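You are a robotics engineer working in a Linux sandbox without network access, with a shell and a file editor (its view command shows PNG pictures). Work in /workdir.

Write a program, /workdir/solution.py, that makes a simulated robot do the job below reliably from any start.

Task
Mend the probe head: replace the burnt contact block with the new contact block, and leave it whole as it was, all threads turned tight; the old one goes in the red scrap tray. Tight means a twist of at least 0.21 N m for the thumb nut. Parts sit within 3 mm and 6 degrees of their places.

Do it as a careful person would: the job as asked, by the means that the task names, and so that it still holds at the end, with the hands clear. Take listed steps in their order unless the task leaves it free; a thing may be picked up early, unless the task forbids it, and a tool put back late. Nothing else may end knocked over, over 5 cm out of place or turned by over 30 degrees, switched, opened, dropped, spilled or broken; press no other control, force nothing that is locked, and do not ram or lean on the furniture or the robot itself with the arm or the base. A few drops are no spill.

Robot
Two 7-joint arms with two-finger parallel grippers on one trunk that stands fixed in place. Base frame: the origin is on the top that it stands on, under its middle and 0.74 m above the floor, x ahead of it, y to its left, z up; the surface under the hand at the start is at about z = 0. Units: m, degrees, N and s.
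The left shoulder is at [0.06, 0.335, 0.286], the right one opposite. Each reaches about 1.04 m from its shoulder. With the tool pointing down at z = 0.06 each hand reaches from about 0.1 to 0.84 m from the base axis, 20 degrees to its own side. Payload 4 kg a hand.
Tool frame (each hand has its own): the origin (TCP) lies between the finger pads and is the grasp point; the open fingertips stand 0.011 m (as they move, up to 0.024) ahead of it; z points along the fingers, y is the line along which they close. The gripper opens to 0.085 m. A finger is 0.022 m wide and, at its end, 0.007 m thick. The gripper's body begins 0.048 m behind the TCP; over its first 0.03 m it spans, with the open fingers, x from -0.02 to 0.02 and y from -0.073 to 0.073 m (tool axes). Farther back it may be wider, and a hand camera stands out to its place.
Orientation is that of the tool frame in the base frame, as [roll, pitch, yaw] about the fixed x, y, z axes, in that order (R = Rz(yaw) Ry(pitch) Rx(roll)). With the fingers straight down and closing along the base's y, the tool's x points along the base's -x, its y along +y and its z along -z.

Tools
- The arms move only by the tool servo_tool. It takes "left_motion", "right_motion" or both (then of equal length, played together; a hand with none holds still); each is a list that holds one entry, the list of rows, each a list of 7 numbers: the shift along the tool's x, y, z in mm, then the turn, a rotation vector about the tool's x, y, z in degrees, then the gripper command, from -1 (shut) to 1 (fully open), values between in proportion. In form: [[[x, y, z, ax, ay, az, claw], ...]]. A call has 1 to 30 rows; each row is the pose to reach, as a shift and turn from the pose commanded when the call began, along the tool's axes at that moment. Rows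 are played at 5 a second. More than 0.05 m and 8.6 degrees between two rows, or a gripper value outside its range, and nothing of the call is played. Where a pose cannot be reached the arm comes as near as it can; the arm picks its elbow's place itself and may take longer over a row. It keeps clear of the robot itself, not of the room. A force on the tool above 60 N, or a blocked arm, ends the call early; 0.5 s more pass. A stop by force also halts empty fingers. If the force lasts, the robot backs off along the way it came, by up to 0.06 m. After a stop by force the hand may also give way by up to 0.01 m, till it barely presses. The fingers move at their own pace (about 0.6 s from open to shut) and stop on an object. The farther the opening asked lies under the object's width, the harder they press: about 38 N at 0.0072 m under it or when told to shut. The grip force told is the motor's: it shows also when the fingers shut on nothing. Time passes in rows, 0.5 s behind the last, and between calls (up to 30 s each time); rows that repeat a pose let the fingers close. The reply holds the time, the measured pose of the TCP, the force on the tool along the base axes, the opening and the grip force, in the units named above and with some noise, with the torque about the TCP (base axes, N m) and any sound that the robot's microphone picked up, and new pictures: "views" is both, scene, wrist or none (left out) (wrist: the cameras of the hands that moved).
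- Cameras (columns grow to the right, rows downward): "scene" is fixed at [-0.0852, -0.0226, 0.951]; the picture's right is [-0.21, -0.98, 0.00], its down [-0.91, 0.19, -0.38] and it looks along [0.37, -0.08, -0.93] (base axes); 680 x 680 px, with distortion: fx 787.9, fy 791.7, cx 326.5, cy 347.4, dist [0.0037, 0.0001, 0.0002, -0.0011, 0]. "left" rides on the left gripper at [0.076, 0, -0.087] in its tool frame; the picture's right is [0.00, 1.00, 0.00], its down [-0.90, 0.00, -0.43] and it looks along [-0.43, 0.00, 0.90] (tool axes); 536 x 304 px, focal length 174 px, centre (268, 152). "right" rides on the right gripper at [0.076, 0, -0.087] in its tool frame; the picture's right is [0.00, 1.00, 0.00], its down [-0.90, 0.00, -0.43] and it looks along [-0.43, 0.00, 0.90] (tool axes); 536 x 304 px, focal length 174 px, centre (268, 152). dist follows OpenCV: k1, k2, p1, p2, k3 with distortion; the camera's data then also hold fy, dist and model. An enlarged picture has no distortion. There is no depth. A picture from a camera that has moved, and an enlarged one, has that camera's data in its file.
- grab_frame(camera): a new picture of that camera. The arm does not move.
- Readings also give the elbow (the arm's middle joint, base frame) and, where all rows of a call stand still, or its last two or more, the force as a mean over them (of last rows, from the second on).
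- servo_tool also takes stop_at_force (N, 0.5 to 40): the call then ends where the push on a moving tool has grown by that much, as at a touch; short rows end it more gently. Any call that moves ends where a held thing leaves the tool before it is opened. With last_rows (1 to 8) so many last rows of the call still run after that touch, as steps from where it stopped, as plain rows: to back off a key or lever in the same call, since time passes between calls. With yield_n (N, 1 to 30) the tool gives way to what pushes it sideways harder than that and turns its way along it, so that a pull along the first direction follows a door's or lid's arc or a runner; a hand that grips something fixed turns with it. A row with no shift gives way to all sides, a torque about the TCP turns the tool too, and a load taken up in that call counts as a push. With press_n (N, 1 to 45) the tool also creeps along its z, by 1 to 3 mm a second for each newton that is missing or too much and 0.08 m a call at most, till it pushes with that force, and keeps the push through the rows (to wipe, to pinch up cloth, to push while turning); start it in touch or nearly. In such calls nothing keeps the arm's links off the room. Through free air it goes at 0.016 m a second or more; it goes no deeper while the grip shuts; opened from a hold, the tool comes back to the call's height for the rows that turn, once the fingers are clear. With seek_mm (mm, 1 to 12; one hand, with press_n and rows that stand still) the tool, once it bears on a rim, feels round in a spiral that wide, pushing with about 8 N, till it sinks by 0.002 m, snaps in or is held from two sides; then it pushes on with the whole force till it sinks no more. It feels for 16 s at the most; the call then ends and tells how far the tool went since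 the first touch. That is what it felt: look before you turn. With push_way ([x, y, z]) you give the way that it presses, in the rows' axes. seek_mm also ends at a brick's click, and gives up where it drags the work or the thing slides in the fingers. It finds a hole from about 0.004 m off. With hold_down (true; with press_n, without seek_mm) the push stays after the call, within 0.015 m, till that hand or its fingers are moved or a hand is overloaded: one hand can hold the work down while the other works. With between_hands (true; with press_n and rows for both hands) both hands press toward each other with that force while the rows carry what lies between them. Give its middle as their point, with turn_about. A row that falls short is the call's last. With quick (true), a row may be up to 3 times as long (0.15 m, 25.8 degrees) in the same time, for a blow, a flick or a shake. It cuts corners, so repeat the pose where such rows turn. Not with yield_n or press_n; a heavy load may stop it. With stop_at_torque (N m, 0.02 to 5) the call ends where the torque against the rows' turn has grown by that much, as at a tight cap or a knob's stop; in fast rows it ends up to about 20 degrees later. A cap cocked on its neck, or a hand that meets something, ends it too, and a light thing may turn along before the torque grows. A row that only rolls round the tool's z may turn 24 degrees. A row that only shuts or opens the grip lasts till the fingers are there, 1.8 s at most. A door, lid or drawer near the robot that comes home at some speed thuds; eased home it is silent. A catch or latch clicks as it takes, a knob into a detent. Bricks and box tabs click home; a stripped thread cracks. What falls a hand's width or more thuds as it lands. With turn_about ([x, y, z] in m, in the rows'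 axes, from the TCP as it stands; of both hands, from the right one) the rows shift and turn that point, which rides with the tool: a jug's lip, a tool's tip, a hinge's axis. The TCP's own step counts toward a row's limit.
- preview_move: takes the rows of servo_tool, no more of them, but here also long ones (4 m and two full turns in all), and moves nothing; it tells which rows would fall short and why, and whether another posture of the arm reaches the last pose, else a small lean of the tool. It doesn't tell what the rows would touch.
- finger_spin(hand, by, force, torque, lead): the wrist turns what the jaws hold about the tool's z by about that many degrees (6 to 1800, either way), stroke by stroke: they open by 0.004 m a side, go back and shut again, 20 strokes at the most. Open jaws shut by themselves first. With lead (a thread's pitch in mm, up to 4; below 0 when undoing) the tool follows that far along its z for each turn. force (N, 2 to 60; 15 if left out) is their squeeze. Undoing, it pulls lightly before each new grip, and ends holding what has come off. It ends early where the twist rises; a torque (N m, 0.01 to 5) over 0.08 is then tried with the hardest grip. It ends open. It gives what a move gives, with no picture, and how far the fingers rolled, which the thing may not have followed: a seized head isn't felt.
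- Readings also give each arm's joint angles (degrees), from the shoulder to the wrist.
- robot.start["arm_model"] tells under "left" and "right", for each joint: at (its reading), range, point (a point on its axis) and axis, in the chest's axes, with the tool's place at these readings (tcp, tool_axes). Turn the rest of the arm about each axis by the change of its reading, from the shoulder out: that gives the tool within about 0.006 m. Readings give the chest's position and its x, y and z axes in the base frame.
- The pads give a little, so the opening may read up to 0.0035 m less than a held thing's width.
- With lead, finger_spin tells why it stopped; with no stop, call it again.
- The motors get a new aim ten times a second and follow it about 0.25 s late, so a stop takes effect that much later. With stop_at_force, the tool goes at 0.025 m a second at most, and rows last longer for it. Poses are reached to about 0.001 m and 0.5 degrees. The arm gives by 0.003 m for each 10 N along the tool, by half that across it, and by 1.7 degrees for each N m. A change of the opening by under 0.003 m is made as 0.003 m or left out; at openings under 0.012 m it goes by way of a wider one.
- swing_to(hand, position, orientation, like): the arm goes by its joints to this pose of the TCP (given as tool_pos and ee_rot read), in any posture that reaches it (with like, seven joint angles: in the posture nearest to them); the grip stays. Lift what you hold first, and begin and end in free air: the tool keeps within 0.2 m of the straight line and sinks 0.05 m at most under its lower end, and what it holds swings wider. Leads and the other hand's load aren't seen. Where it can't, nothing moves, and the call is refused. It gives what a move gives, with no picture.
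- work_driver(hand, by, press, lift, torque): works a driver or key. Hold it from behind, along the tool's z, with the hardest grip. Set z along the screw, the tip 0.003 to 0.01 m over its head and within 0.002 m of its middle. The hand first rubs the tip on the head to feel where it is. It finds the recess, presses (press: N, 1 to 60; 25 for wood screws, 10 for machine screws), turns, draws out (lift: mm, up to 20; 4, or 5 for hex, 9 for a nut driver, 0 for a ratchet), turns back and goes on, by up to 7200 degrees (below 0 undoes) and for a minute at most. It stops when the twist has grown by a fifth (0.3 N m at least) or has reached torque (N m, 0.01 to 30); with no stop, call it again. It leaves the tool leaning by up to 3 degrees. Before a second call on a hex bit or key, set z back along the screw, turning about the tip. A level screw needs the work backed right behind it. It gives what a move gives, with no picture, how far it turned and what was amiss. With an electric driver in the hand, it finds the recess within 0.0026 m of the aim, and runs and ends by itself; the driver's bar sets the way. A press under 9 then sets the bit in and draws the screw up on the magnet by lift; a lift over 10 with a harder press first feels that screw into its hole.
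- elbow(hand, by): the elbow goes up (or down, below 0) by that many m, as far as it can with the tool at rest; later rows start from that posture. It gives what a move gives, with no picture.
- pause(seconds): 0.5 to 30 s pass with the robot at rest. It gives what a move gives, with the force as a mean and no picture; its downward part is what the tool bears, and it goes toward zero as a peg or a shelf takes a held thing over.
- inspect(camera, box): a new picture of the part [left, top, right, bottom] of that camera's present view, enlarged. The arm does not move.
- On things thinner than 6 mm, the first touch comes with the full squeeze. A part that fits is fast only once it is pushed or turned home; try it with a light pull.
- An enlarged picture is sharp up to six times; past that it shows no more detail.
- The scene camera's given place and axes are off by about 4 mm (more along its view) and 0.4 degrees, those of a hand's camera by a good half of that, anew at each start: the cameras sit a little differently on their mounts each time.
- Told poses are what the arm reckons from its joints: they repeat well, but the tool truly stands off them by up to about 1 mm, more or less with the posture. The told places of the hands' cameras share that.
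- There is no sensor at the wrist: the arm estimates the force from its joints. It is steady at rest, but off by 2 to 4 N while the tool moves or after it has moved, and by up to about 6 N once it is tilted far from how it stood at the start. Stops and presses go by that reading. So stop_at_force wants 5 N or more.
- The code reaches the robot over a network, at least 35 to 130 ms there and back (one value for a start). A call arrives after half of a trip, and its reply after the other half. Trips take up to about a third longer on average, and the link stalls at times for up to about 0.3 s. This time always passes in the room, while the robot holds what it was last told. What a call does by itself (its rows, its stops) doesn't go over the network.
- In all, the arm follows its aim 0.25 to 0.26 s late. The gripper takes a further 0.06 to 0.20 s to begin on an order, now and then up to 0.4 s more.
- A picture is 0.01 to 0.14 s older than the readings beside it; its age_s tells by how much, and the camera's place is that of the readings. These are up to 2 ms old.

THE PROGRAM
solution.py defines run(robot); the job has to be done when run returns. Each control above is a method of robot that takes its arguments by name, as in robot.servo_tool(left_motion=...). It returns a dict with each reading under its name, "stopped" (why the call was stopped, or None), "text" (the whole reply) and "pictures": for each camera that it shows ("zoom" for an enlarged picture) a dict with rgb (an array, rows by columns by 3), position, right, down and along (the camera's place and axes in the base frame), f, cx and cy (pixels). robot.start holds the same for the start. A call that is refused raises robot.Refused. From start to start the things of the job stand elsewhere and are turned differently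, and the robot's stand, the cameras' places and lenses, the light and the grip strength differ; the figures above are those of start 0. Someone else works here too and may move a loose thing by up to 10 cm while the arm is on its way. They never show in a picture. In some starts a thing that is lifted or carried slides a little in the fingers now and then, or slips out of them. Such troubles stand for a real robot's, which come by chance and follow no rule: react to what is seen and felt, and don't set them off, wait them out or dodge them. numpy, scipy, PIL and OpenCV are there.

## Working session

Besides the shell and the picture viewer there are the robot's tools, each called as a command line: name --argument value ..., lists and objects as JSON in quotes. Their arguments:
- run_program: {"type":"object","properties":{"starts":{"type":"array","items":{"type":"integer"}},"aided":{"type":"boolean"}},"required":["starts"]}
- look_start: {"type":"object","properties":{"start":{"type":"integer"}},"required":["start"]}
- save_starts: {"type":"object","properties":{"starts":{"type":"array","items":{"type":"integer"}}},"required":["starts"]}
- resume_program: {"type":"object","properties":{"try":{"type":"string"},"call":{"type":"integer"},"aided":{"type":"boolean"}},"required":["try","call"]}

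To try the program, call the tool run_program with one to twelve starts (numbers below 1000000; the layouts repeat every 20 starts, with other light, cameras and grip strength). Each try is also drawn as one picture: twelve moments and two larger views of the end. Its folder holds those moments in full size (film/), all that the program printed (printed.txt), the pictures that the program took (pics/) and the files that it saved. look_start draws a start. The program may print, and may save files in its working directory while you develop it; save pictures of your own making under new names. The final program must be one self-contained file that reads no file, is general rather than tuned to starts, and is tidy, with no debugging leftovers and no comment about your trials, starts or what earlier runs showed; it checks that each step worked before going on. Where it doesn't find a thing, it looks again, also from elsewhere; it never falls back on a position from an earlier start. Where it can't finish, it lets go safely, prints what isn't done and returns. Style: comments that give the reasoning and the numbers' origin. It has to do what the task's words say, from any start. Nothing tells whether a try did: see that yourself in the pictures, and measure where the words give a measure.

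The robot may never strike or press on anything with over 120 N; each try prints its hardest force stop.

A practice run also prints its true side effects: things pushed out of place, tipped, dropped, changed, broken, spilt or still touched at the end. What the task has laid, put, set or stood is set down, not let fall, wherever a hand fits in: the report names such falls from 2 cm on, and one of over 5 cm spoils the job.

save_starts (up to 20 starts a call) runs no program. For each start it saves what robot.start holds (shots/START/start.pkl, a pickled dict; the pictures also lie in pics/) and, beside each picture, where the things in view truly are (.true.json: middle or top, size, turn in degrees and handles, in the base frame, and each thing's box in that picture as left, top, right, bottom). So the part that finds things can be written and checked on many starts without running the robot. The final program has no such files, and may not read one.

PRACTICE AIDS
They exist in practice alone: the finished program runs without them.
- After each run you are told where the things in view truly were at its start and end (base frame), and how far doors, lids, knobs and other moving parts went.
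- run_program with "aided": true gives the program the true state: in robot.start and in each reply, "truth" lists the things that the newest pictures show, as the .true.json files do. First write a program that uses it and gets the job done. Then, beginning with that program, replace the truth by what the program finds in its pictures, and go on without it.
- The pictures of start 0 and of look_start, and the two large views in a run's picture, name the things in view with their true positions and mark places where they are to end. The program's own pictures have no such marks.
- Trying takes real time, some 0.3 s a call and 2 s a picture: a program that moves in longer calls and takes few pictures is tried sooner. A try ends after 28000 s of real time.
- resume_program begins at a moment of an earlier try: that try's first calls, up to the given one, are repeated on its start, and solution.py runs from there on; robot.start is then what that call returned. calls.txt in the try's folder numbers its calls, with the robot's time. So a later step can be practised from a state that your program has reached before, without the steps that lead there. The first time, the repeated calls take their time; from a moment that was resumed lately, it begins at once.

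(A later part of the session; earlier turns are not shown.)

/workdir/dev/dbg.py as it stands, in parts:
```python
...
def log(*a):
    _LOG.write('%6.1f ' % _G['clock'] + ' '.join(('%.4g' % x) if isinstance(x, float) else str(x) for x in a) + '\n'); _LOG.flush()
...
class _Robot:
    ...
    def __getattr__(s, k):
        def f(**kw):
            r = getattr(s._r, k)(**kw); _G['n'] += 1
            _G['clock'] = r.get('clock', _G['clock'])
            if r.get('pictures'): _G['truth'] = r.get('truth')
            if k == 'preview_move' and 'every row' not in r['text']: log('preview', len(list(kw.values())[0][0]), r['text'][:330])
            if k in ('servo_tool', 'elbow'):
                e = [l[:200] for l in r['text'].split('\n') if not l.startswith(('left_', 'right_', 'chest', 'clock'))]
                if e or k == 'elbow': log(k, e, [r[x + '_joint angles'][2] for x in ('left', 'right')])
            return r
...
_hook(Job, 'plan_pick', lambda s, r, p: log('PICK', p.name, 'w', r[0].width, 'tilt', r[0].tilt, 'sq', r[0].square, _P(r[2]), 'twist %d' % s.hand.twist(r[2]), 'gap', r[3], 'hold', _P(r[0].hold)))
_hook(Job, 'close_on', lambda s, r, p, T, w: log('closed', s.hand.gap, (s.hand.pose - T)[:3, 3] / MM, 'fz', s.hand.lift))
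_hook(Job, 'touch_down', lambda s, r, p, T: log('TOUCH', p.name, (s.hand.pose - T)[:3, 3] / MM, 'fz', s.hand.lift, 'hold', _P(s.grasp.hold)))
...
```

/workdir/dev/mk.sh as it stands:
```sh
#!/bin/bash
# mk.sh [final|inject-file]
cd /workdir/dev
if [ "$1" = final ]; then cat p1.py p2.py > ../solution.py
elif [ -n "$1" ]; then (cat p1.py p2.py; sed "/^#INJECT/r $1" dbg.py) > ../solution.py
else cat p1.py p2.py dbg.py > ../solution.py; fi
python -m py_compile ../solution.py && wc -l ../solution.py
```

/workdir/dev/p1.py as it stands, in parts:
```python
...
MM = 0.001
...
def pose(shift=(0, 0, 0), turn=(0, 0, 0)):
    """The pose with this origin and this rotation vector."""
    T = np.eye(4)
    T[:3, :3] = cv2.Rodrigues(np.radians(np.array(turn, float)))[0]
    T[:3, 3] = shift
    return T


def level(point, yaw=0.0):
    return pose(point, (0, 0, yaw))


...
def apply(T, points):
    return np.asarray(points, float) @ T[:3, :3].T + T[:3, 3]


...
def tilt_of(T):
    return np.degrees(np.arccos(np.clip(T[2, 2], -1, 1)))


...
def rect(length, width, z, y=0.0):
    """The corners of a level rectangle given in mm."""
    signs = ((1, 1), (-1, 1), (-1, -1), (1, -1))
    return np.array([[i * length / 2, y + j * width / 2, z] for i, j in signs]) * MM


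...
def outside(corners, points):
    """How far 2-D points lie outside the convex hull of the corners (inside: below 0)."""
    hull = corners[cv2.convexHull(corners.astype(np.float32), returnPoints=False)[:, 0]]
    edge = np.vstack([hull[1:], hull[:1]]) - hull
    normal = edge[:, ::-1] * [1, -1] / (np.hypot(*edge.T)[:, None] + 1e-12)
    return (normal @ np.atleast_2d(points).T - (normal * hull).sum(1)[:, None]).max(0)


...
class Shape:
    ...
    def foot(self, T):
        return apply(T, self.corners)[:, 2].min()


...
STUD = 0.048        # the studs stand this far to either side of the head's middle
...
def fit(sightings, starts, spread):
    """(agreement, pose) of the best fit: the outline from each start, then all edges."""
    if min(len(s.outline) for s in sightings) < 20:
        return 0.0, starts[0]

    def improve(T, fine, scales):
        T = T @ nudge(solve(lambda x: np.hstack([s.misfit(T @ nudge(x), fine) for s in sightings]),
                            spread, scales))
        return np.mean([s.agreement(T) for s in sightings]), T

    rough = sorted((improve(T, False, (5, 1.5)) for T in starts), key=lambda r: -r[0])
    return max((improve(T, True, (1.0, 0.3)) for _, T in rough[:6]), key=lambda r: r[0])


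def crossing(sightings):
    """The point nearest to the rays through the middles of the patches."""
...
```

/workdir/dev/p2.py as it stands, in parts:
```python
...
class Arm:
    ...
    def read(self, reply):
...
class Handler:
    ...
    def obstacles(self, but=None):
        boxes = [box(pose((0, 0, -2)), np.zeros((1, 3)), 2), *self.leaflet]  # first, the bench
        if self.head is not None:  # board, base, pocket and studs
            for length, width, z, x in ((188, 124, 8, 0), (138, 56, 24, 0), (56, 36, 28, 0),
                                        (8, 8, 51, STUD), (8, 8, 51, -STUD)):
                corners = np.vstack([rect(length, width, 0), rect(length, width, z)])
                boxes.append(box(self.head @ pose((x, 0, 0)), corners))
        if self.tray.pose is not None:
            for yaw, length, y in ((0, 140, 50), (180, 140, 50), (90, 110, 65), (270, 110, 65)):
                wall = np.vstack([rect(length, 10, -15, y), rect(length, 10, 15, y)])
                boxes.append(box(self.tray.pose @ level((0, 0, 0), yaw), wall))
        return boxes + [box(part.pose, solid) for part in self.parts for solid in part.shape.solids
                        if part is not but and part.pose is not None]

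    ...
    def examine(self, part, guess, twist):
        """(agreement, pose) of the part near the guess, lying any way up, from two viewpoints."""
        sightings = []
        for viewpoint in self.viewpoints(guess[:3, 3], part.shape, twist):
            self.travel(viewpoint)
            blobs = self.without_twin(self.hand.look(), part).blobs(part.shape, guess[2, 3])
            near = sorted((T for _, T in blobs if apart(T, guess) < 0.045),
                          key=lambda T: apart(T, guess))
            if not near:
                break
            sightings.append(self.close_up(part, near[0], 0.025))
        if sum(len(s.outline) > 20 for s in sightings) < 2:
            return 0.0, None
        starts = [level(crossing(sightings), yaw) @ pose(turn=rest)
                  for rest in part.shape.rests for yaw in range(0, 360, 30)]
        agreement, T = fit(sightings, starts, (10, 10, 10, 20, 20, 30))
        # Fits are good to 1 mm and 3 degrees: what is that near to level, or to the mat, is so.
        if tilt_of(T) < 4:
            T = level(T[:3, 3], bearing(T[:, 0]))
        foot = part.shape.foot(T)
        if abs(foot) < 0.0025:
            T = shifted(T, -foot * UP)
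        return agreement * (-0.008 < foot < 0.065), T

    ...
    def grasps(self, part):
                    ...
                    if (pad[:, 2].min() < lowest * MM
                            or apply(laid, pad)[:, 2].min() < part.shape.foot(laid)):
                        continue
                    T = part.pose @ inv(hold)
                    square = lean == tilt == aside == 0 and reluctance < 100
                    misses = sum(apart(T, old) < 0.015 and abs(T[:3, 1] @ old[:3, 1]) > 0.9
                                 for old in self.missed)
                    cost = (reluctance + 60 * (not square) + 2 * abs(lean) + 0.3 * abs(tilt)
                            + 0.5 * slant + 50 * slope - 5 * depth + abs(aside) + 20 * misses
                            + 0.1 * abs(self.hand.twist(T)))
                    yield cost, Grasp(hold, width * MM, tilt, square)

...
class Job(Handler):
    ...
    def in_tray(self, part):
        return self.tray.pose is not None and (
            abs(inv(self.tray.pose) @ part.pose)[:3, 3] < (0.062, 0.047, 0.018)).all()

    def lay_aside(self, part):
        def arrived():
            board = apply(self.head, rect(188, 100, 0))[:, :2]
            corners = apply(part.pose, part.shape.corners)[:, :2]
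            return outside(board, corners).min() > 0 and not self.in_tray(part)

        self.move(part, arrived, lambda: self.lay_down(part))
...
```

View /workdir/runs/018_start3/film.png

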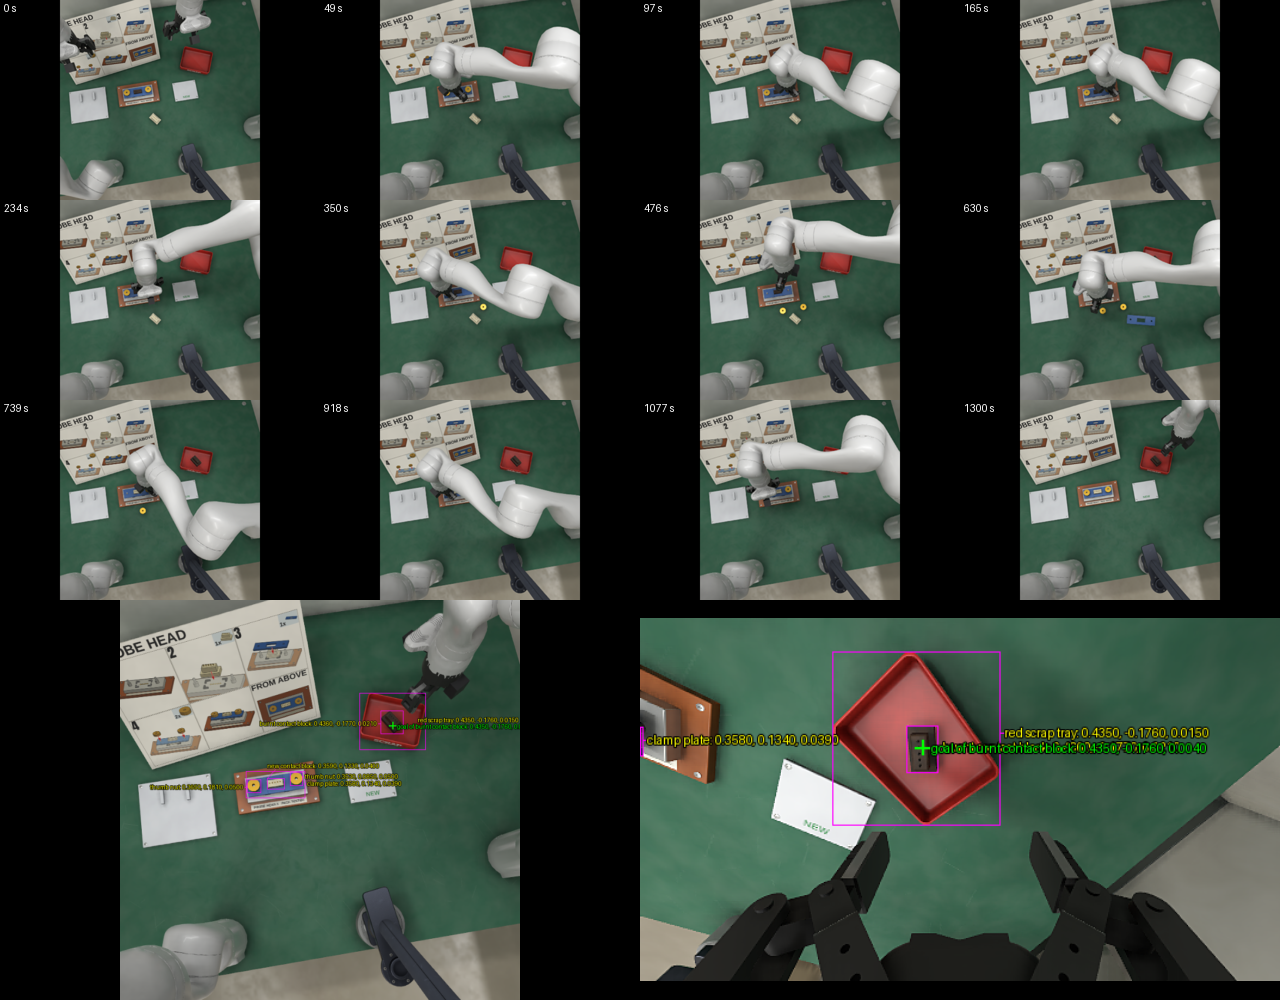

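View /workdir/runs/018_start3/sheet0.jpg

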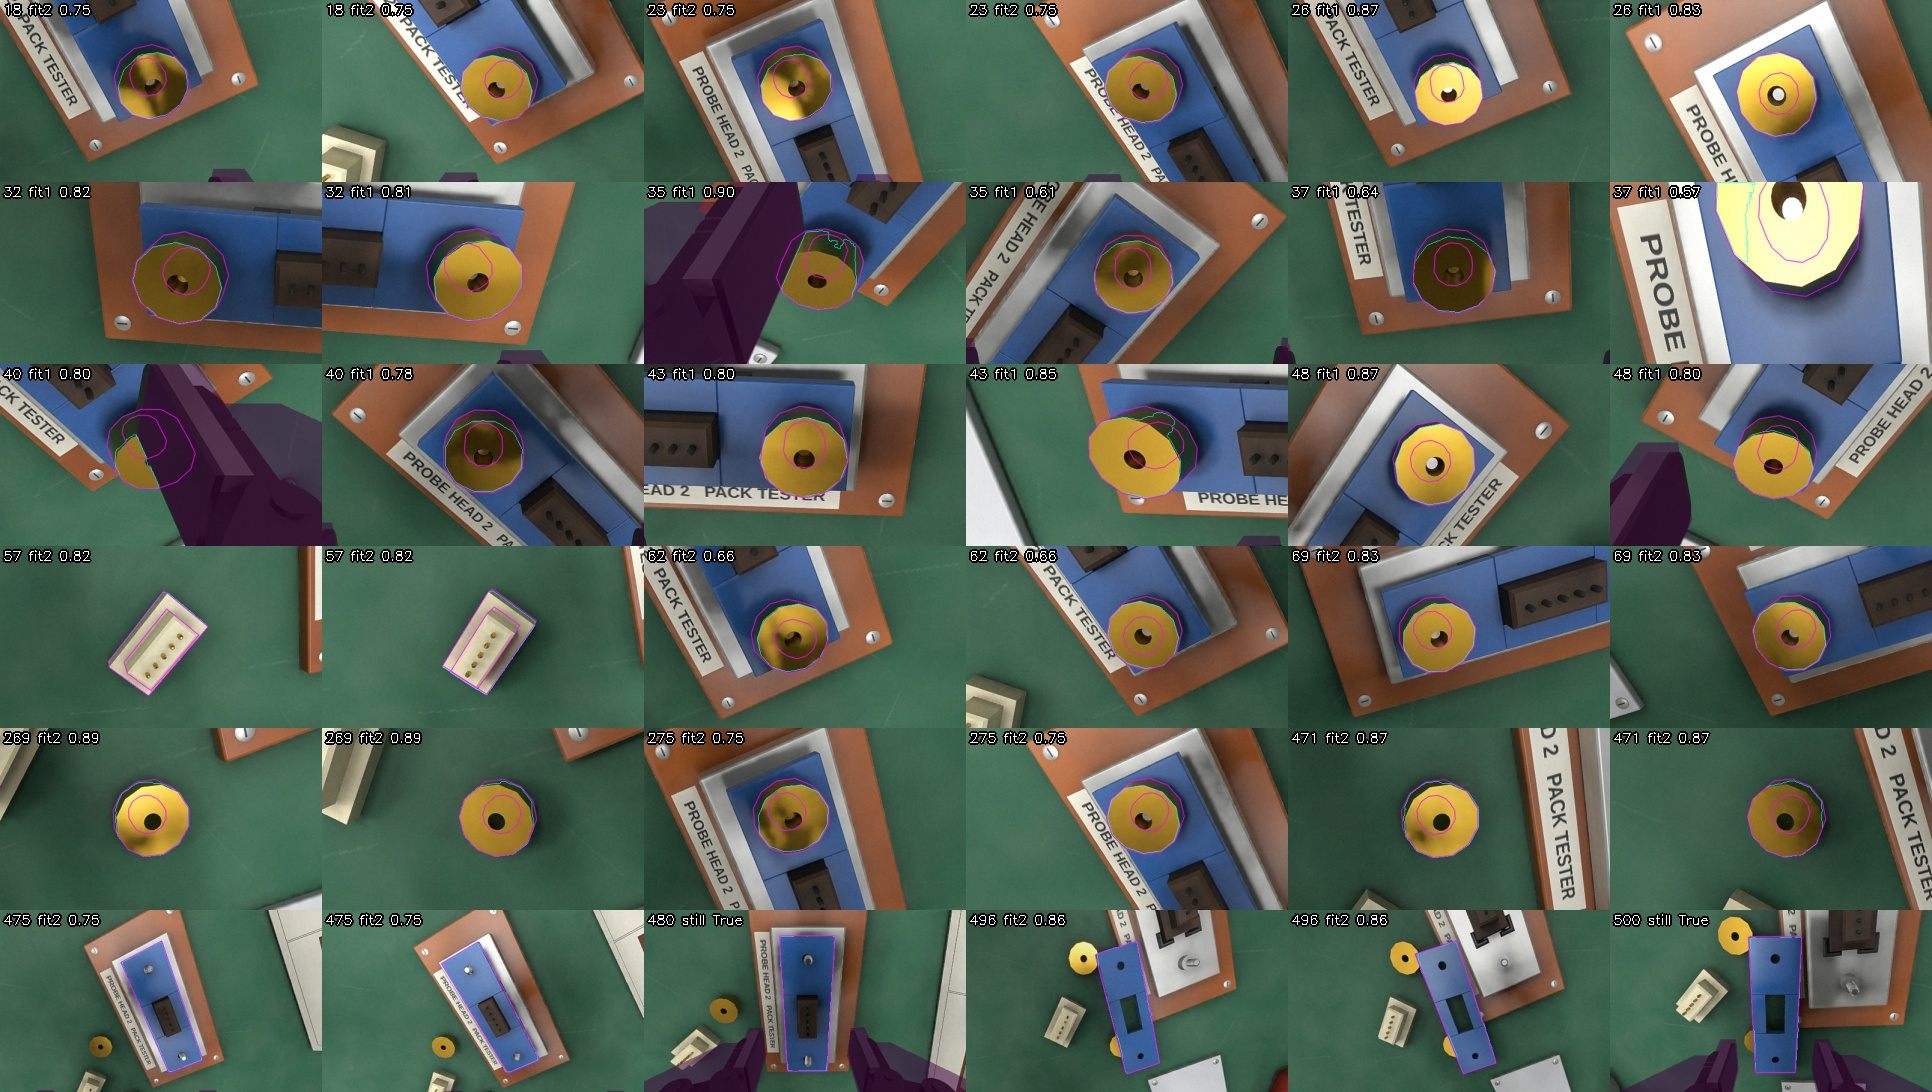

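View /workdir/runs/018_start3/sheet1.jpg

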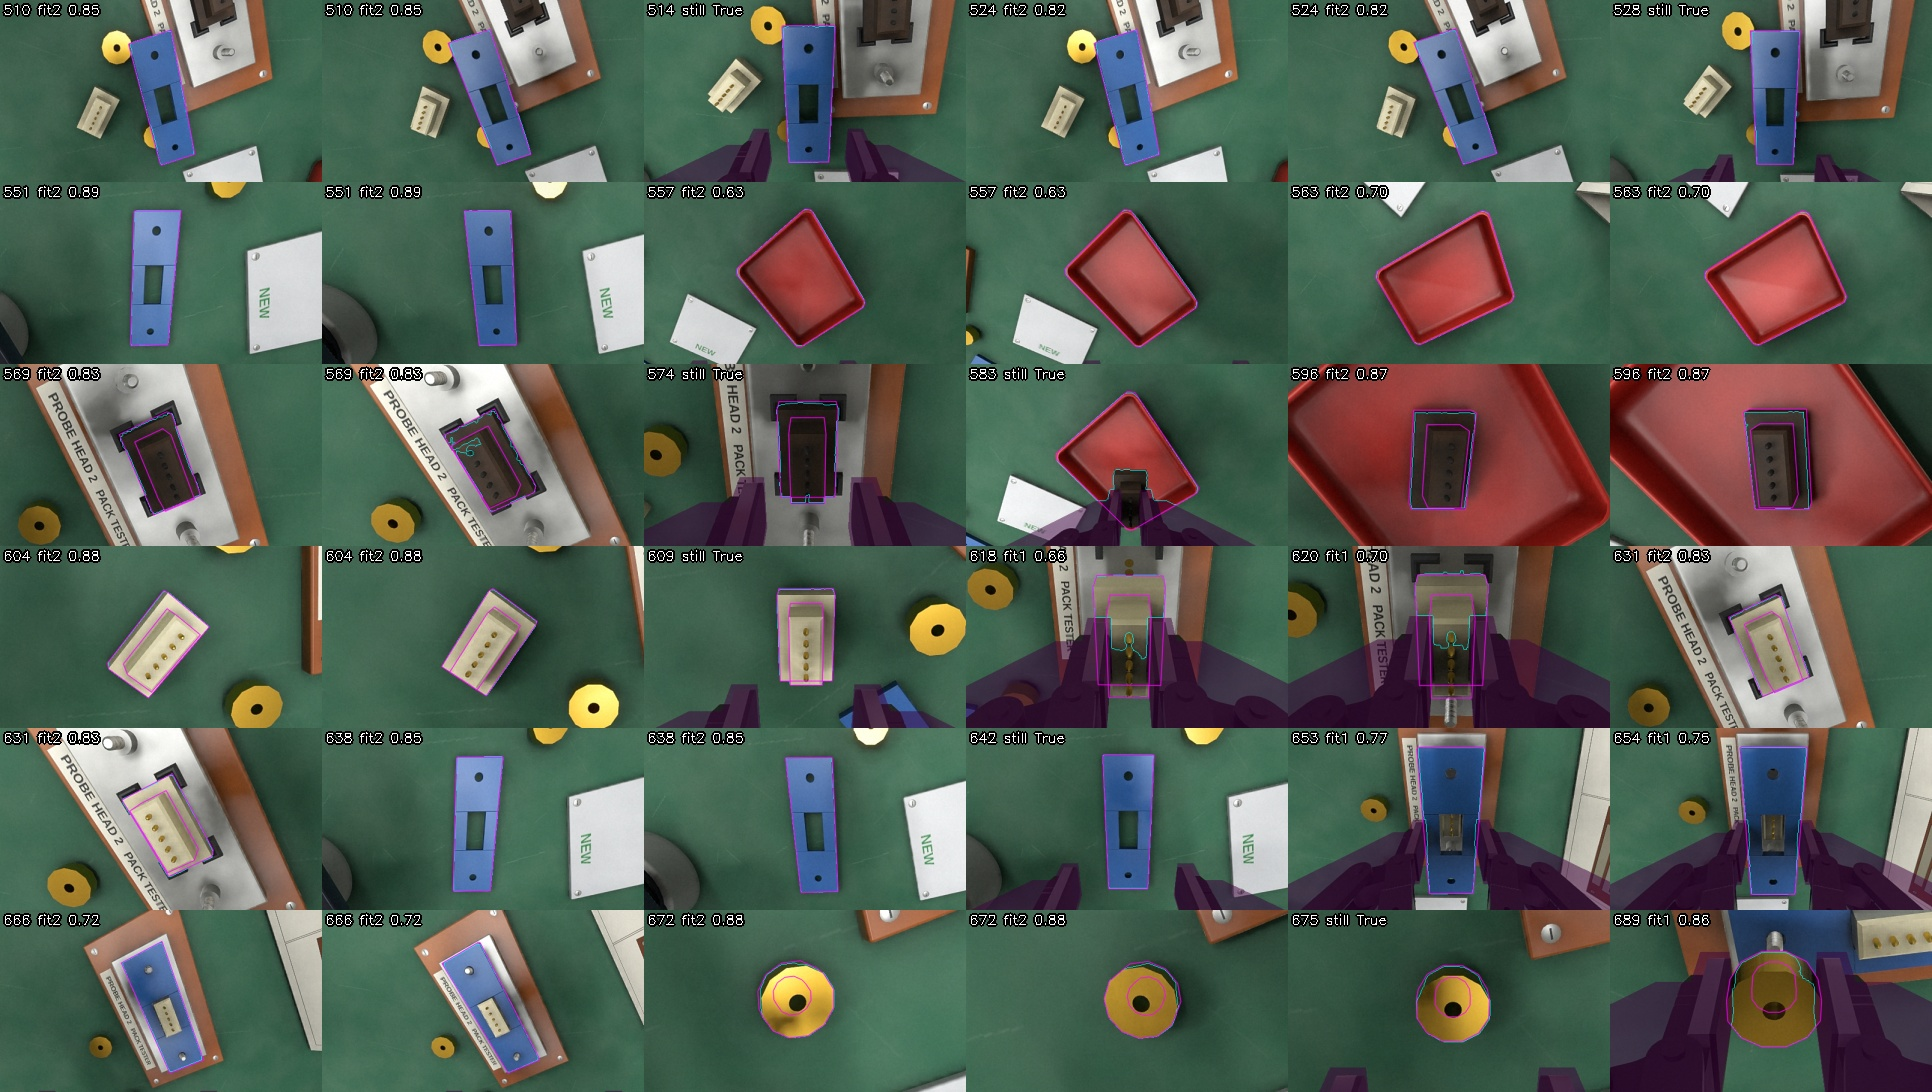

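```bash
cd /workdir/runs/018_start3 && awk '$1>66 && $1<255' log.txt | cut -c1-120 | head -60; grep CAL ../018*/log.txt; du -sh . pics fits.pkl; df -h /workdir | tail -1
```

```text
  67.0 servo_tool ["right joints allow a turn about the tool's z of: [330.0, -120.0]"] [-23.7, -27.5]
  69.0 servo_tool ["right joints allow a turn about the tool's z of: [320.0, -110.0]"] [-23.7, -26.9]
  69.0 fit2 thumb nut 0.83 [353.9  85.4  49.7] y-97.2 t0.4 ERR [ 0.9  0.4 -0.3] y-0.2 t0
  71.3 servo_tool ["right joints allow a turn about the tool's z of: [320.0, -110.0]"] [-23.7, -26.9]
  77.7 servo_tool ["right joints allow a turn about the tool's z of: [100.0, -340.0]"] [-23.7, 29.7]
  77.7 fit1 thumb nut 0.78 [353.9  85.5  50. ] y-7.0 t0.0 ERR [ 0.9  0.5 -0. ] y-0.0 t0
  79.9 servo_tool ["right joints allow a turn about the tool's z of: [100.0, -340.0]"] [-23.7, 28.1]
  81.0 servo_tool ["right joints allow a turn about the tool's z of: [100.0, -340.0]"] [-23.7, 28.1]
  81.0 closed 0.0272 [-0.2 -0.3 -0.1] fz 0.9
  88.4 servo_tool ["right joints allow a turn about the tool's z of: [340.0, -100.0]"] [-23.7, -34.4]
  88.4 stroke 240 0.0272 mz 0.06 fz 2.5 q3 -34.4
  90.1 servo_tool ["right joints allow a turn about the tool's z of: [340.0, -100.0]"] [-23.7, -34.4]
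  96.7 servo_tool ["right joints allow a turn about the tool's z of: [100.0, -340.0]"] [-23.6, 29.2]
  96.7 fit1 thumb nut 0.85 [353.8  85.4  50.3] y-6.5 t0.1 ERR [0.8 0.4 0.3] y0.5 t0
  97.9 servo_tool ["right joints allow a turn about the tool's z of: [100.0, -340.0]"] [-23.6, 29.1]
  98.8 servo_tool ["right joints allow a turn about the tool's z of: [100.0, -340.0]"] [-23.6, 29.1]
  98.8 closed 0.026 [-0.1  0.1 -0.2] fz 1.6
 106.2 servo_tool ["right joints allow a turn about the tool's z of: [340.0, -100.0]"] [-23.6, -34.7]
 106.2 stroke 240 0.026 mz 0.03 fz 1.3 q3 -34.7
 108.0 servo_tool ["right joints allow a turn about the tool's z of: [340.0, -100.0]"] [-23.6, -34.7]
 114.5 servo_tool ["right joints allow a turn about the tool's z of: [100.0, -340.0]"] [-23.6, 28.7]
 114.5 fit1 thumb nut 0.85 [353.6  85.3  51.3] y-10.8 t0.1 ERR [0.6 0.3 0.3] y0.2 t0
 115.7 servo_tool ["right joints allow a turn about the tool's z of: [100.0, -340.0]"] [-23.6, 28.7]
 116.7 servo_tool ["right joints allow a turn about the tool's z of: [100.0, -340.0]"] [-23.6, 28.8]
 116.7 closed 0.0276 [-0.  -0.1  0.5] fz -0.4
 123.3 servo_tool ["right joints allow a turn about the tool's z of: [340.0, -100.0]"] [-23.6, -35.0]
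 123.3 stroke 240 0.0276 mz -0.02 fz 1.1 q3 -35
 124.5 servo_tool ["right joints allow a turn about the tool's z of: [340.0, -100.0]"] [-23.6, -35.0]
 131.1 servo_tool ["right joints allow a turn about the tool's z of: [100.0, -340.0]"] [-23.6, 28.5]
 131.1 fit1 thumb nut 0.86 [353.8  85.5  51.7] y-11.2 t0.0 ERR [ 0.8  0.5 -0.3] y-0.2 t0
 132.2 servo_tool ["right joints allow a turn about the tool's z of: [100.0, -340.0]"] [-23.6, 28.5]
 133.4 servo_tool ["right joints allow a turn about the tool's z of: [100.0, -340.0]"] [-23.6, 28.5]
 133.4 closed 0.0276 [-0.1  0.   0.2] fz -0.5
 140.0 servo_tool ["right joints allow a turn about the tool's z of: [340.0, -100.0]"] [-23.6, -34.3]
 140.0 stroke 240 0.0276 mz -0.16 fz -0.5 q3 -34.3
 141.2 servo_tool ["right joints allow a turn about the tool's z of: [340.0, -100.0]"] [-23.6, -34.3]
 147.8 servo_tool ["right joints allow a turn about the tool's z of: [100.0, -340.0]"] [-23.6, 29.1]
 147.8 fit1 thumb nut 0.86 [353.6  85.4  52.4] y-11.3 t0.0 ERR [0.6 0.4 0.4] y-0.3 t0
 148.9 servo_tool ["right joints allow a turn about the tool's z of: [100.0, -340.0]"] [-23.6, 29.1]
 150.1 servo_tool ["right joints allow a turn about the tool's z of: [100.0, -340.0]"] [-23.6, 29.1]
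 150.1 closed 0.026 [-0.1  0.1  0.1] fz -2.4
 156.7 servo_tool ["right joints allow a turn about the tool's z of: [340.0, -100.0]"] [-23.6, -34.8]
 156.7 stroke 240 0.026 mz 0.02 fz 0.5 q3 -34.8
 157.7 servo_tool ["right joints allow a turn about the tool's z of: [340.0, -100.0]"] [-23.6, -34.8]
 164.3 servo_tool ["right joints allow a turn about the tool's z of: [100.0, -340.0]"] [-23.6, 28.8]
 164.3 fit1 thumb nut 0.86 [353.9  85.4  53.2] y-11.4 t0.0 ERR [0.9 0.4 0.2] y-0.4 t0
 165.4 servo_tool ["right joints allow a turn about the tool's z of: [100.0, -340.0]"] [-23.6, 28.7]
 166.6 servo_tool ["right joints allow a turn about the tool's z of: [100.0, -340.0]"] [-23.6, 28.7]
 166.6 closed 0.0276 [-0.1  0.1 -0.2] fz -0.8
 174.0 servo_tool ["right joints allow a turn about the tool's z of: [340.0, -100.0]"] [-23.6, -34.9]
 174.0 stroke 240 0.0276 mz -0.02 fz -4.9 q3 -34.9
 175.2 servo_tool ["right joints allow a turn about the tool's z of: [340.0, -100.0]"] [-23.6, -34.9]
 176.2 servo_tool ["right joints allow a turn about the tool's z of: [340.0, -100.0]"] [-23.6, -34.9]
 176.2 pull False 71.4 -6
 177.9 servo_tool ["right joints allow a turn about the tool's z of: [340.0, -100.0]"] [-23.6, -34.9]
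 184.5 servo_tool ["right joints allow a turn about the tool's z of: [100.0, -340.0]"] [-23.5, 28.5]
 184.5 fit1 thumb nut 0.86 [353.7  85.5  53.7] y-11.8 t0.0 ERR [ 0.7  0.5 -0.3] y0.2 t0
 185.7 servo_tool ["right joints allow a turn about the tool's z of: [100.0, -340.0]"] [-23.5, 28.5]
 186.6 servo_tool ["right joints allow a turn about the tool's z of: [100.0, -340.0]"] [-23.5, 28.5]
 186.6 closed 0.0276 [-0.1 -0.1  0.1] fz 0.5
../018_start10/log.txt:  44.3 CAL [307.9 186.9   0. ] y91.1 t0.0 [ 0.7 -1.7 -1.6] [0.1 0.  0. ]
../018_start3/log.txt:  48.6 CAL [359.8 133.1   0. ] y82.9 t0.0 [ 0.2 -0.5 -3.6] [0. 0. 0.]
75M	.
/dev/vda        252G  2.0G   80G   3% /
```

```bash
cd /workdir/dev && cat > ed.py <<'E'
def sub(f,*pairs):
    s=open('/workdir/dev/'+f).read()
    for a,b in zip(pairs[::2],pairs[1::2]):
        assert s.count(a)==1,(s.count(a),a)
        s=s.replace(a,b)
    open('/workdir/dev/'+f,'w').write(s)
E
python - <<'E'
from ed import sub
sub('dbg.py',"if not l.startswith(('left_', 'right_', 'chest', 'clock'))]","if not l.startswith(('left_', 'right_', 'chest', 'clock')) and 'joints allow' not in l]",
"log('closed', s.hand.gap,","log('closed', s.hand.gap, 'F', _G['F'],",
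"            if r.get('pictures'):","            if _G['job'] and 'left_finger_force' in r: _G['F'] = r[_G['job'].hand.side + '_finger_force']\n            if r.get('pictures'):")
sub('p1.py',"for _, T in rough[:6]","for _, T in rough[:3]")
sub('p2.py','''        starts = [level(crossing(sightings), yaw) @ pose(turn=rest)
                  for rest in part.shape.rests for yaw in range(0, 360, 30)]
        agreement, T = fit(sightings, starts, (10, 10, 10, 20, 20, 30))
''','''        starts = [level(crossing(sightings), yaw) for yaw in range(0, 360, 25)]
        fits = [fit(sightings, [T @ pose(turn=rest) for T in starts], (10, 10, 10, 10, 10, 20))
                for rest in part.shape.rests]
        agreement, T = max(fits, key=lambda f: f[0] + 0.03 * (abs(part.shape.foot(f[1])) < 0.0025))
''',
'''            for length, width, z, x in ((188, 124, 8, 0), (138, 56, 24, 0), (56, 36, 28, 0),
                                        (8, 8, 51, STUD), (8, 8, 51, -STUD)):''','''            for length, width, z, x in ((192, 128, 8, 0), (143, 61, 24, 0), (56, 36, 28, 0),
                                        (10, 10, 51, STUD), (10, 10, 51, -STUD)):''',
"20 * misses","40 * misses",
'''            board = apply(self.head, rect(188, 100, 0))[:, :2]
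            corners = apply(part.pose, part.shape.corners)[:, :2]
            return outside(board, corners).min() > 0 and not self.in_tray(part)
''','''            return tilt_of(part.pose) < 1 and part.shape.foot(part.pose) < MM
''')
E
grep -v "joints allow" ../runs/018_start10/log.txt | awk '$1>430 && $1<475' | cut -c1-170; sed -n '/^ *2[5-9][0-9]/p' ../runs/018_start10/calls.txt | cut -c1-150 | tail -22; ./mk.sh
```

```text
 432.4 fit2 thumb nut 0.87 [394.5  69.4   8.2] y-14.8 t0.1 ERR [-0.5 -0.6  0.2] y0.2 t0
 432.4 >> Done: take off the second thumb nut
 438.3 fit2 clamp pla 0.75 [307.8 186.7  39. ] y91.3 t1.0 ERR [-0.2 -0.3 -0. ] y0.3 t0
 438.3 PICK clamp plate w 0.04 tilt 0 sq True [307.8 186.7  58.8] y91.3 t180.0 twist 26 gap 0.058 hold [ 0.  -0.  19.8] y-0.0 t180.0
 442.5 still clamp plate True
 446.9 closed 0.0401 [-0.2 -0.5  0.4] fz 0.2
 452.0 >>   stopped in row 12 (right hand): the held thing left the tool; the commanded pose is now the measured one
 453.0 >>   the clamp plate has slipped
 460.2 fit2 clamp pla 0.83 [173.   -8.2   2.9] y-105.9 t2.9 ERR [ 0.  -0.2 -0.1] y0.1 t0
 460.2 >> Done: take off the clamp plate
 465.9 fit2 red scrap 0.60 [ 524.  -100.1   12.4] y69.0 t2.3 ERR [-1.  -0.1 -2.6] y-0.0 t0
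 471.0 elbow ['right hand out of reach, approached as far as the arm can: row 1'] [46.1, -20.2]
 473.0 fit2 red scrap 0.64 [524.2 -99.9  13.1] y69.2 t1.3 ERR [-0.8  0.1 -1.9] y0.2 t0
278 482.6 s inspect
279 482.9 s preview_move
280 487.4 s servo_tool
281 487.5 s grab_frame
282 487.6 s inspect
283 489.4 s servo_tool
284 489.5 s grab_frame
285 489.6 s inspect
286 491.2 s preview_move
287 492.6 s servo_tool
288 494.4 s servo_tool
289 494.4 s inspect
290 496.8 s servo_tool
291 498.0 s servo_tool
292 500.0 s servo_tool
293 500.1 s preview_move
294 503.5 s servo_tool
295 503.6 s inspect
296 506.4 s servo_tool
297 508.6 s servo_tool
298 509.6 s servo_tool
299 510.8 s servo_tool
1381 ../solution.py
```

run_program --starts '[0,2,4,6,7,8,9,11,13,15,16,17]' --aided true

```text
start 0: the program ran to its end; ended at 77 s after 116 calls; force stops 0; side effects: none; picture: runs/019_start0/film.png
truly, at the start (base frame, m): new contact block middle [0.157, -0.273, 0.017], turned -51.0 degrees; clamp plate middle [0.29, 0.033, 0.039], turned -101.0 degrees; thumb nut middle [0.299, 0.081, 0.05], turned -101.0 degrees; thumb nut middle [0.281, -0.014, 0.05], turned -101.0 degrees; burnt contact block middle [0.29, 0.033, 0.04], turned -101.0 degrees; red scrap tray top [0.341, -0.28, 0.004], turned -93.0 degrees; red scrap tray middle [0.341, -0.28, 0.015], turned -93.0 degrees; leaflet middle [0.596, -0.071, 0.133], turned -99.0 degrees
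truly, at the end (base frame, m): new contact block middle [0.157, -0.273, 0.017], turned -51.0 degrees; clamp plate middle [0.29, 0.033, 0.039], turned -101.0 degrees; thumb nut middle [0.299, 0.081, 0.05], turned -101.0 degrees; thumb nut middle [0.281, -0.014, 0.05], turned -101.0 degrees; burnt contact block middle [0.29, 0.033, 0.04], turned -101.0 degrees; red scrap tray top [0.341, -0.28, 0.004], turned -93.0 degrees; red scrap tray middle [0.341, -0.28, 0.015], turned -93.0 degrees
54   the left hand fell short
56   the left hand fell short
58   the left hand fell short
60   the left hand fell short
62   the left hand fell short
64   the left hand fell short
66   the left hand fell short
68   the left hand fell short
70   the left hand fell short
71   the left hand fell short
73   the left hand fell short
75   the left hand fell short
75 Stopped: twelve attempts at the new block have failed.  Not done: find the new block; take off the first thumb nut; take off the second thumb nut; tak
Traceback (most recent call last):
  File "solution.py", line 1375, in run
    try: _run(_Robot(robot))
         ~~~~^^^^^^^^^^^^^^^
  File "solution.py", line 1305, in run
    job.withdraw()
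    ~~~~~~~~~~~~^^
  File "solution.py", line 1291, in withdraw
    self.hand.rise(0.15)
    ~~~~~~~~~~~~~~^^^^^^
  File "solution.py", line 592, in rise
    self.go(shifted(self.aim, (z - self.aim[2, 3]) * UP))
    ~~~~~~~^^^^^^^^^^^^^^^^^^^^^^^^^^^^^^^^^^^^^^^^^^^^^^
  File "solution.py", line 588, in go
    raise Trouble(f"the {self.side} hand fell short")
<run_path>.Trouble: the left hand fell short

clock 77 calls 116 real 60

start 2: the program ran to its end; ended at 1378 s after 850 calls; force stops 0; side effects: none; picture: runs/019_start2/film.png
truly, at the start (base frame, m): new contact block middle [0.138, 0.087, 0.017], turned 125.0 degrees; clamp plate middle [0.277, 0.143, 0.039], turned -75.0 degrees; thumb nut middle [0.265, 0.19, 0.05], turned -75.0 degrees; thumb nut middle [0.289, 0.097, 0.05], turned -75.0 degrees; burnt contact block middle [0.277, 0.143, 0.04], turned -75.0 degrees; red scrap tray top [0.464, -0.121, 0.004], turned -69.0 degrees; leaflet middle [0.486, 0.229, 0.133], turned -86.0 degrees; red scrap tray middle [0.464, -0.121, 0.015], turned -69.0 degrees
truly, at the end (base frame, m): new contact block middle [0.277, 0.143, 0.04], turned 105.0 degrees; clamp plate middle [0.276, 0.143, 0.039], turned -76.0 degrees; thumb nut middle [0.265, 0.19, 0.05], turned 151.0 degrees; thumb nut middle [0.289, 0.097, 0.05], turned -101.0 degrees; burnt contact block middle [0.464, -0.122, 0.021], turned -152.0 degrees; red scrap tray top [0.464, -0.121, 0.004], turned -69.0 degrees; red scrap tray middle [0.464, -0.121, 0.015], turned -69.0 degrees; leaflet middle [0.486, 0.229, 0.133], turned -86.0 degrees
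487   the jaws missed the clamp plate
890   stopped in row 10 (right hand): the held thing left the tool; the commanded pose is now the measured one
clock 1377 calls 850 real 1127

start 4: the program ran to its end; ended at 1141 s after 723 calls; force stops 0; side effects: none; picture: runs/019_start4/film.png
truly, at the start (base frame, m): new contact block middle [0.094, 0.092, 0.017], turned 156.0 degrees; clamp plate middle [0.343, 0.18, 0.039], turned -102.0 degrees; thumb nut middle [0.353, 0.227, 0.05], turned -102.0 degrees; thumb nut middle [0.333, 0.133, 0.05], turned -102.0 degrees; burnt contact block middle [0.343, 0.18, 0.04], turned -102.0 degrees; red scrap tray top [0.453, -0.142, 0.004], turned -97.0 degrees; leaflet middle [0.584, 0.18, 0.133], turned -82.0 degrees; red scrap tray middle [0.453, -0.142, 0.015], turned -97.0 degrees
truly, at the end (base frame, m): new contact block middle [0.343, 0.18, 0.04], turned 78.0 degrees; clamp plate middle [0.342, 0.181, 0.039], turned -102.0 degrees; thumb nut middle [0.353, 0.227, 0.05], turned 146.0 degrees; thumb nut middle [0.333, 0.133, 0.05], turned -139.0 degrees; burnt contact block middle [0.453, -0.142, 0.021], turned -154.0 degrees; red scrap tray top [0.453, -0.142, 0.004], turned -97.0 degrees; red scrap tray middle [0.453, -0.142, 0.015], turned -97.0 degrees; leaflet middle [0.584, 0.18, 0.133], turned -82.0 degrees
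clock 1140 calls 723 real 959

start 6: the program ran to its end; ended at 1164 s after 727 calls; force stops 0; side effects: none; picture: runs/019_start6/film.png
truly, at the start (base frame, m): new contact block middle [0.26, -0.115, 0.023], turned -73.0 degrees; clamp plate middle [0.28, 0.146, 0.039], turned -87.0 degrees; thumb nut middle [0.278, 0.194, 0.05], turned -87.0 degrees; thumb nut middle [0.283, 0.098, 0.05], turned -87.0 degrees; burnt contact block middle [0.28, 0.146, 0.04], turned -87.0 degrees; red scrap tray top [0.492, -0.157, 0.004], turned -68.0 degrees; leaflet middle [0.465, 0.227, 0.133], turned -93.0 degrees; red scrap tray middle [0.492, -0.157, 0.015], turned -68.0 degrees
truly, at the end (base frame, m): new contact block middle [0.28, 0.146, 0.04], turned -87.0 degrees; clamp plate middle [0.279, 0.146, 0.039], turned -87.0 degrees; thumb nut middle [0.278, 0.194, 0.049], turned -16.0 degrees; thumb nut middle [0.283, 0.098, 0.05], turned -53.0 degrees; burnt contact block middle [0.492, -0.158, 0.021], turned -158.0 degrees; red scrap tray top [0.492, -0.157, 0.004], turned -68.0 degrees; red scrap tray middle [0.492, -0.157, 0.015], turned -68.0 degrees; leaflet middle [0.465, 0.227, 0.133], turned -93.0 degrees
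clock 1163 calls 727 real 968

start 7: the program ran to its end; ended at 1204 s after 762 calls; force stops 0; side effects: none; picture: runs/019_start7/film.png
truly, at the start (base frame, m): new contact block middle [0.194, -0.056, 0.017], turned -171.0 degrees; clamp plate middle [0.256, 0.185, 0.039], turned -78.0 degrees; thumb nut middle [0.247, 0.232, 0.05], turned -78.0 degrees; thumb nut middle [0.266, 0.138, 0.05], turned -78.0 degrees; burnt contact block middle [0.256, 0.185, 0.04], turned -78.0 degrees; red scrap tray top [0.339, -0.178, 0.004], turned -53.0 degrees; red scrap tray middle [0.339, -0.178, 0.015], turned -53.0 degrees; leaflet middle [0.474, 0.27, 0.133], turned -67.0 degrees
truly, at the end (base frame, m): new contact block middle [0.257, 0.185, 0.04], turned -78.0 degrees; clamp plate middle [0.257, 0.186, 0.039], turned -79.0 degrees; thumb nut middle [0.247, 0.232, 0.05], turned -144.0 degrees; thumb nut middle [0.266, 0.138, 0.05], turned 151.0 degrees; burnt contact block middle [0.339, -0.178, 0.021], turned -151.0 degrees; red scrap tray top [0.339, -0.178, 0.004], turned -53.0 degrees; red scrap tray middle [0.339, -0.178, 0.015], turned -53.0 degrees
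584   the right hand cannot get at the clamp plate
607   the left hand cannot get at the clamp plate
641   the jaws missed the clamp plate
657   the jaws missed the clamp plate
clock 1203 calls 762 real 963

start 8: the program ran to its end; ended at 1179 s after 734 calls; force stops 0; side effects: none; picture: runs/019_start8/film.png
truly, at the start (base frame, m): new contact block middle [0.354, 0.203, 0.017], turned 43.0 degrees; clamp plate middle [0.447, 0.076, 0.039], turned -167.0 degrees; thumb nut middle [0.494, 0.087, 0.05], turned -167.0 degrees; thumb nut middle [0.4, 0.065, 0.05], turned -167.0 degrees; burnt contact block middle [0.447, 0.076, 0.04], turned -167.0 degrees; red scrap tray top [0.237, -0.184, 0.004], turned 160.0 degrees; leaflet middle [0.6, -0.19, 0.133], turned -170.0 degrees; red scrap tray middle [0.237, -0.184, 0.015], turned 160.0 degrees
truly, at the end (base frame, m): new contact block middle [0.447, 0.076, 0.04], turned 13.0 degrees; clamp plate middle [0.447, 0.077, 0.039], turned -167.0 degrees; thumb nut middle [0.494, 0.087, 0.05], turned 66.0 degrees; thumb nut middle [0.4, 0.065, 0.05], turned 166.0 degrees; burnt contact block middle [0.237, -0.184, 0.021], turned 109.0 degrees; red scrap tray top [0.237, -0.184, 0.004], turned 160.0 degrees; red scrap tray middle [0.237, -0.184, 0.015], turned 160.0 degrees; leaflet middle [0.6, -0.19, 0.133], turned -170.0 degrees
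631   the jaws missed the clamp plate
clock 1178 calls 734 real 950

start 9: the program ran to its end; ended at 1154 s after 714 calls; force stops 0; side effects: none; picture: runs/019_start9/film.png
truly, at the start (base frame, m): new contact block middle [0.188, -0.11, 0.017], turned -19.0 degrees; clamp plate middle [0.237, 0.203, 0.039], turned -75.0 degrees; thumb nut middle [0.224, 0.249, 0.05], turned -75.0 degrees; thumb nut middle [0.249, 0.156, 0.05], turned -75.0 degrees; burnt contact block middle [0.237, 0.203, 0.04], turned -75.0 degrees; red scrap tray top [0.462, -0.069, 0.004], turned -103.0 degrees; red scrap tray middle [0.462, -0.069, 0.015], turned -103.0 degrees; leaflet middle [0.473, 0.354, 0.133], turned -79.0 degrees
truly, at the end (base frame, m): new contact block middle [0.236, 0.203, 0.04], turned 105.0 degrees; clamp plate middle [0.236, 0.203, 0.039], turned -76.0 degrees; thumb nut middle [0.224, 0.249, 0.05], turned -105.0 degrees; thumb nut middle [0.249, 0.156, 0.05], turned -130.0 degrees; burnt contact block middle [0.463, -0.069, 0.021], turned -146.0 degrees; red scrap tray top [0.462, -0.069, 0.004], turned -103.0 degrees; red scrap tray middle [0.462, -0.069, 0.015], turned -103.0 degrees
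582   the jaws missed the clamp plate
clock 1154 calls 714 real 965

start 11: the program ran to its end; ended at 1161 s after 701 calls; force stops 0; side effects: none; picture: runs/019_start11/film.png
truly, at the start (base frame, m): new contact block middle [0.107, 0.159, 0.017], turned 172.0 degrees; clamp plate middle [0.362, 0.124, 0.039], turned -150.0 degrees; thumb nut middle [0.404, 0.148, 0.05], turned -150.0 degrees; thumb nut middle [0.321, 0.1, 0.05], turned -150.0 degrees; burnt contact block middle [0.362, 0.124, 0.04], turned -150.0 degrees; red scrap tray top [0.172, -0.13, 0.004], turned 171.0 degrees; leaflet middle [0.545, -0.056, 0.133], turned -165.0 degrees; red scrap tray middle [0.172, -0.13, 0.015], turned 171.0 degrees
truly, at the end (base frame, m): new contact block middle [0.362, 0.124, 0.04], turned 30.0 degrees; clamp plate middle [0.362, 0.123, 0.039], turned -150.0 degrees; thumb nut middle [0.404, 0.148, 0.05], turned 119.0 degrees; thumb nut middle [0.321, 0.1, 0.05], turned 97.0 degrees; burnt contact block middle [0.199, -0.121, 0.021], turned -122.0 degrees; red scrap tray top [0.172, -0.13, 0.004], turned 171.0 degrees; red scrap tray middle [0.172, -0.13, 0.015], turned 171.0 degrees; leaflet middle [0.545, -0.056, 0.133], turned -165.0 degrees
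clock 1161 calls 701 real 974

start 13: the program ran to its end; ended at 1142 s after 709 calls; force stops 0; side effects: none; picture: runs/019_start13/film.png
truly, at the start (base frame, m): new contact block middle [0.151, -0.218, 0.017], turned 91.0 degrees; clamp plate middle [0.311, 0.024, 0.039], turned -103.0 degrees; thumb nut middle [0.322, 0.071, 0.05], turned -103.0 degrees; thumb nut middle [0.3, -0.023, 0.05], turned -103.0 degrees; burnt contact block middle [0.311, 0.024, 0.04], turned -103.0 degrees; red scrap tray top [0.358, -0.305, 0.004], turned -103.0 degrees; leaflet middle [0.601, -0.106, 0.133], turned -107.0 degrees; red scrap tray middle [0.358, -0.305, 0.015], turned -103.0 degrees
truly, at the end (base frame, m): new contact block middle [0.311, 0.024, 0.04], turned 77.0 degrees; clamp plate middle [0.31, 0.024, 0.039], turned -103.0 degrees; thumb nut middle [0.322, 0.071, 0.05], turned 178.0 degrees; thumb nut middle [0.3, -0.023, 0.05], turned -25.0 degrees; burnt contact block middle [0.364, -0.28, 0.021], turned -64.0 degrees; red scrap tray top [0.358, -0.305, 0.004], turned -103.0 degrees; red scrap tray middle [0.358, -0.305, 0.015], turned -103.0 degrees; leaflet middle [0.601, -0.106, 0.133], turned -107.0 degrees
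clock 1141 calls 709 real 933

start 15: the program ran to its end; ended at 1205 s after 746 calls; force stops 0; side effects: none; picture: runs/019_start15/film.png
truly, at the start (base frame, m): new contact block middle [0.117, 0.043, 0.017], turned -114.0 degrees; clamp plate middle [0.252, 0.147, 0.039], turned -76.0 degrees; thumb nut middle [0.241, 0.193, 0.05], turned -76.0 degrees; thumb nut middle [0.264, 0.1, 0.05], turned -76.0 degrees; burnt contact block middle [0.252, 0.147, 0.04], turned -76.0 degrees; red scrap tray top [0.476, -0.149, 0.004], turned -82.0 degrees; leaflet middle [0.447, 0.326, 0.133], turned -87.0 degrees; red scrap tray middle [0.476, -0.149, 0.015], turned -82.0 degrees
truly, at the end (base frame, m): new contact block middle [0.252, 0.146, 0.04], turned -76.0 degrees; clamp plate middle [0.252, 0.147, 0.039], turned -76.0 degrees; thumb nut middle [0.241, 0.193, 0.05], turned 154.0 degrees; thumb nut middle [0.264, 0.1, 0.05], turned 175.0 degrees; burnt contact block middle [0.476, -0.149, 0.021], turned -156.0 degrees; red scrap tray top [0.476, -0.149, 0.004], turned -82.0 degrees; red scrap tray middle [0.476, -0.149, 0.015], turned -82.0 degrees
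625   the jaws missed the first thumb nut
clock 1204 calls 746 real 993

start 16: the program ran to its end; ended at 1157 s after 742 calls; force stops 0; side effects: none; picture: runs/019_start16/film.png
truly, at the start (base frame, m): new contact block middle [0.307, 0.078, 0.023], turned -166.0 degrees; clamp plate middle [0.437, 0.182, 0.039], turned -146.0 degrees; thumb nut middle [0.477, 0.209, 0.05], turned -146.0 degrees; thumb nut middle [0.397, 0.155, 0.05], turned -146.0 degrees; burnt contact block middle [0.437, 0.182, 0.04], turned -146.0 degrees; red scrap tray top [0.254, -0.117, 0.004], turned -158.0 degrees; leaflet middle [0.597, 0.044, 0.133], turned -139.0 degrees; red scrap tray middle [0.254, -0.117, 0.015], turned -158.0 degrees
truly, at the end (base frame, m): new contact block middle [0.437, 0.182, 0.04], turned -146.0 degrees; clamp plate middle [0.437, 0.181, 0.039], turned -146.0 degrees; thumb nut middle [0.477, 0.209, 0.05], turned 151.0 degrees; thumb nut middle [0.397, 0.155, 0.05], turned 144.0 degrees; burnt contact block middle [0.254, -0.116, 0.021], turned 113.0 degrees; red scrap tray top [0.254, -0.117, 0.004], turned -158.0 degrees; red scrap tray middle [0.254, -0.117, 0.015], turned -158.0 degrees; leaflet middle [0.597, 0.044, 0.133], turned -139.0 degrees
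468   stopped in row 6 (left hand): the held thing left the tool; the commanded pose is now the measured one
488   stopped in row 5 (left hand): the held thing left the tool; the commanded pose is now the measured one
clock 1157 calls 742 real 928

start 17: the program ran to its end; ended at 661 s after 407 calls; force stops 0; side effects: none; picture: runs/019_start17/film.png
truly, at the start (base frame, m): new contact block middle [0.57, -0.108, 0.023], turned 28.0 degrees; clamp plate middle [0.365, -0.051, 0.039], turned -11.0 degrees; thumb nut middle [0.318, -0.042, 0.05], turned -11.0 degrees; thumb nut middle [0.412, -0.06, 0.05], turned -11.0 degrees; burnt contact block middle [0.365, -0.051, 0.04], turned -11.0 degrees; red scrap tray top [0.705, 0.064, 0.004], turned -40.0 degrees; leaflet middle [0.371, 0.169, 0.133], turned -27.0 degrees; red scrap tray middle [0.705, 0.064, 0.015], turned -40.0 degrees
truly, at the end (base frame, m): new contact block middle [0.365, -0.051, 0.041], turned -10.0 degrees; clamp plate middle [0.409, -0.174, 0.003], turned -56.0 degrees; thumb nut middle [0.275, -0.125, 0.008], turned 93.0 degrees; thumb nut middle [0.36, -0.225, 0.008], turned 94.0 degrees; burnt contact block middle [0.697, 0.055, 0.021], turned -24.0 degrees; red scrap tray top [0.705, 0.064, 0.004], turned -40.0 degrees; leaflet middle [0.371, 0.169, 0.133], turned -27.0 degrees
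574   the new block has been moved
652   the left hand cannot get at the clamp plate
660 Stopped: the left hand fell short.  Not done: fit the clamp plate; screw on the first thumb nut; screw on the second thumb nut; turn both nuts tight; 
clock 660 calls 407 real 545
```

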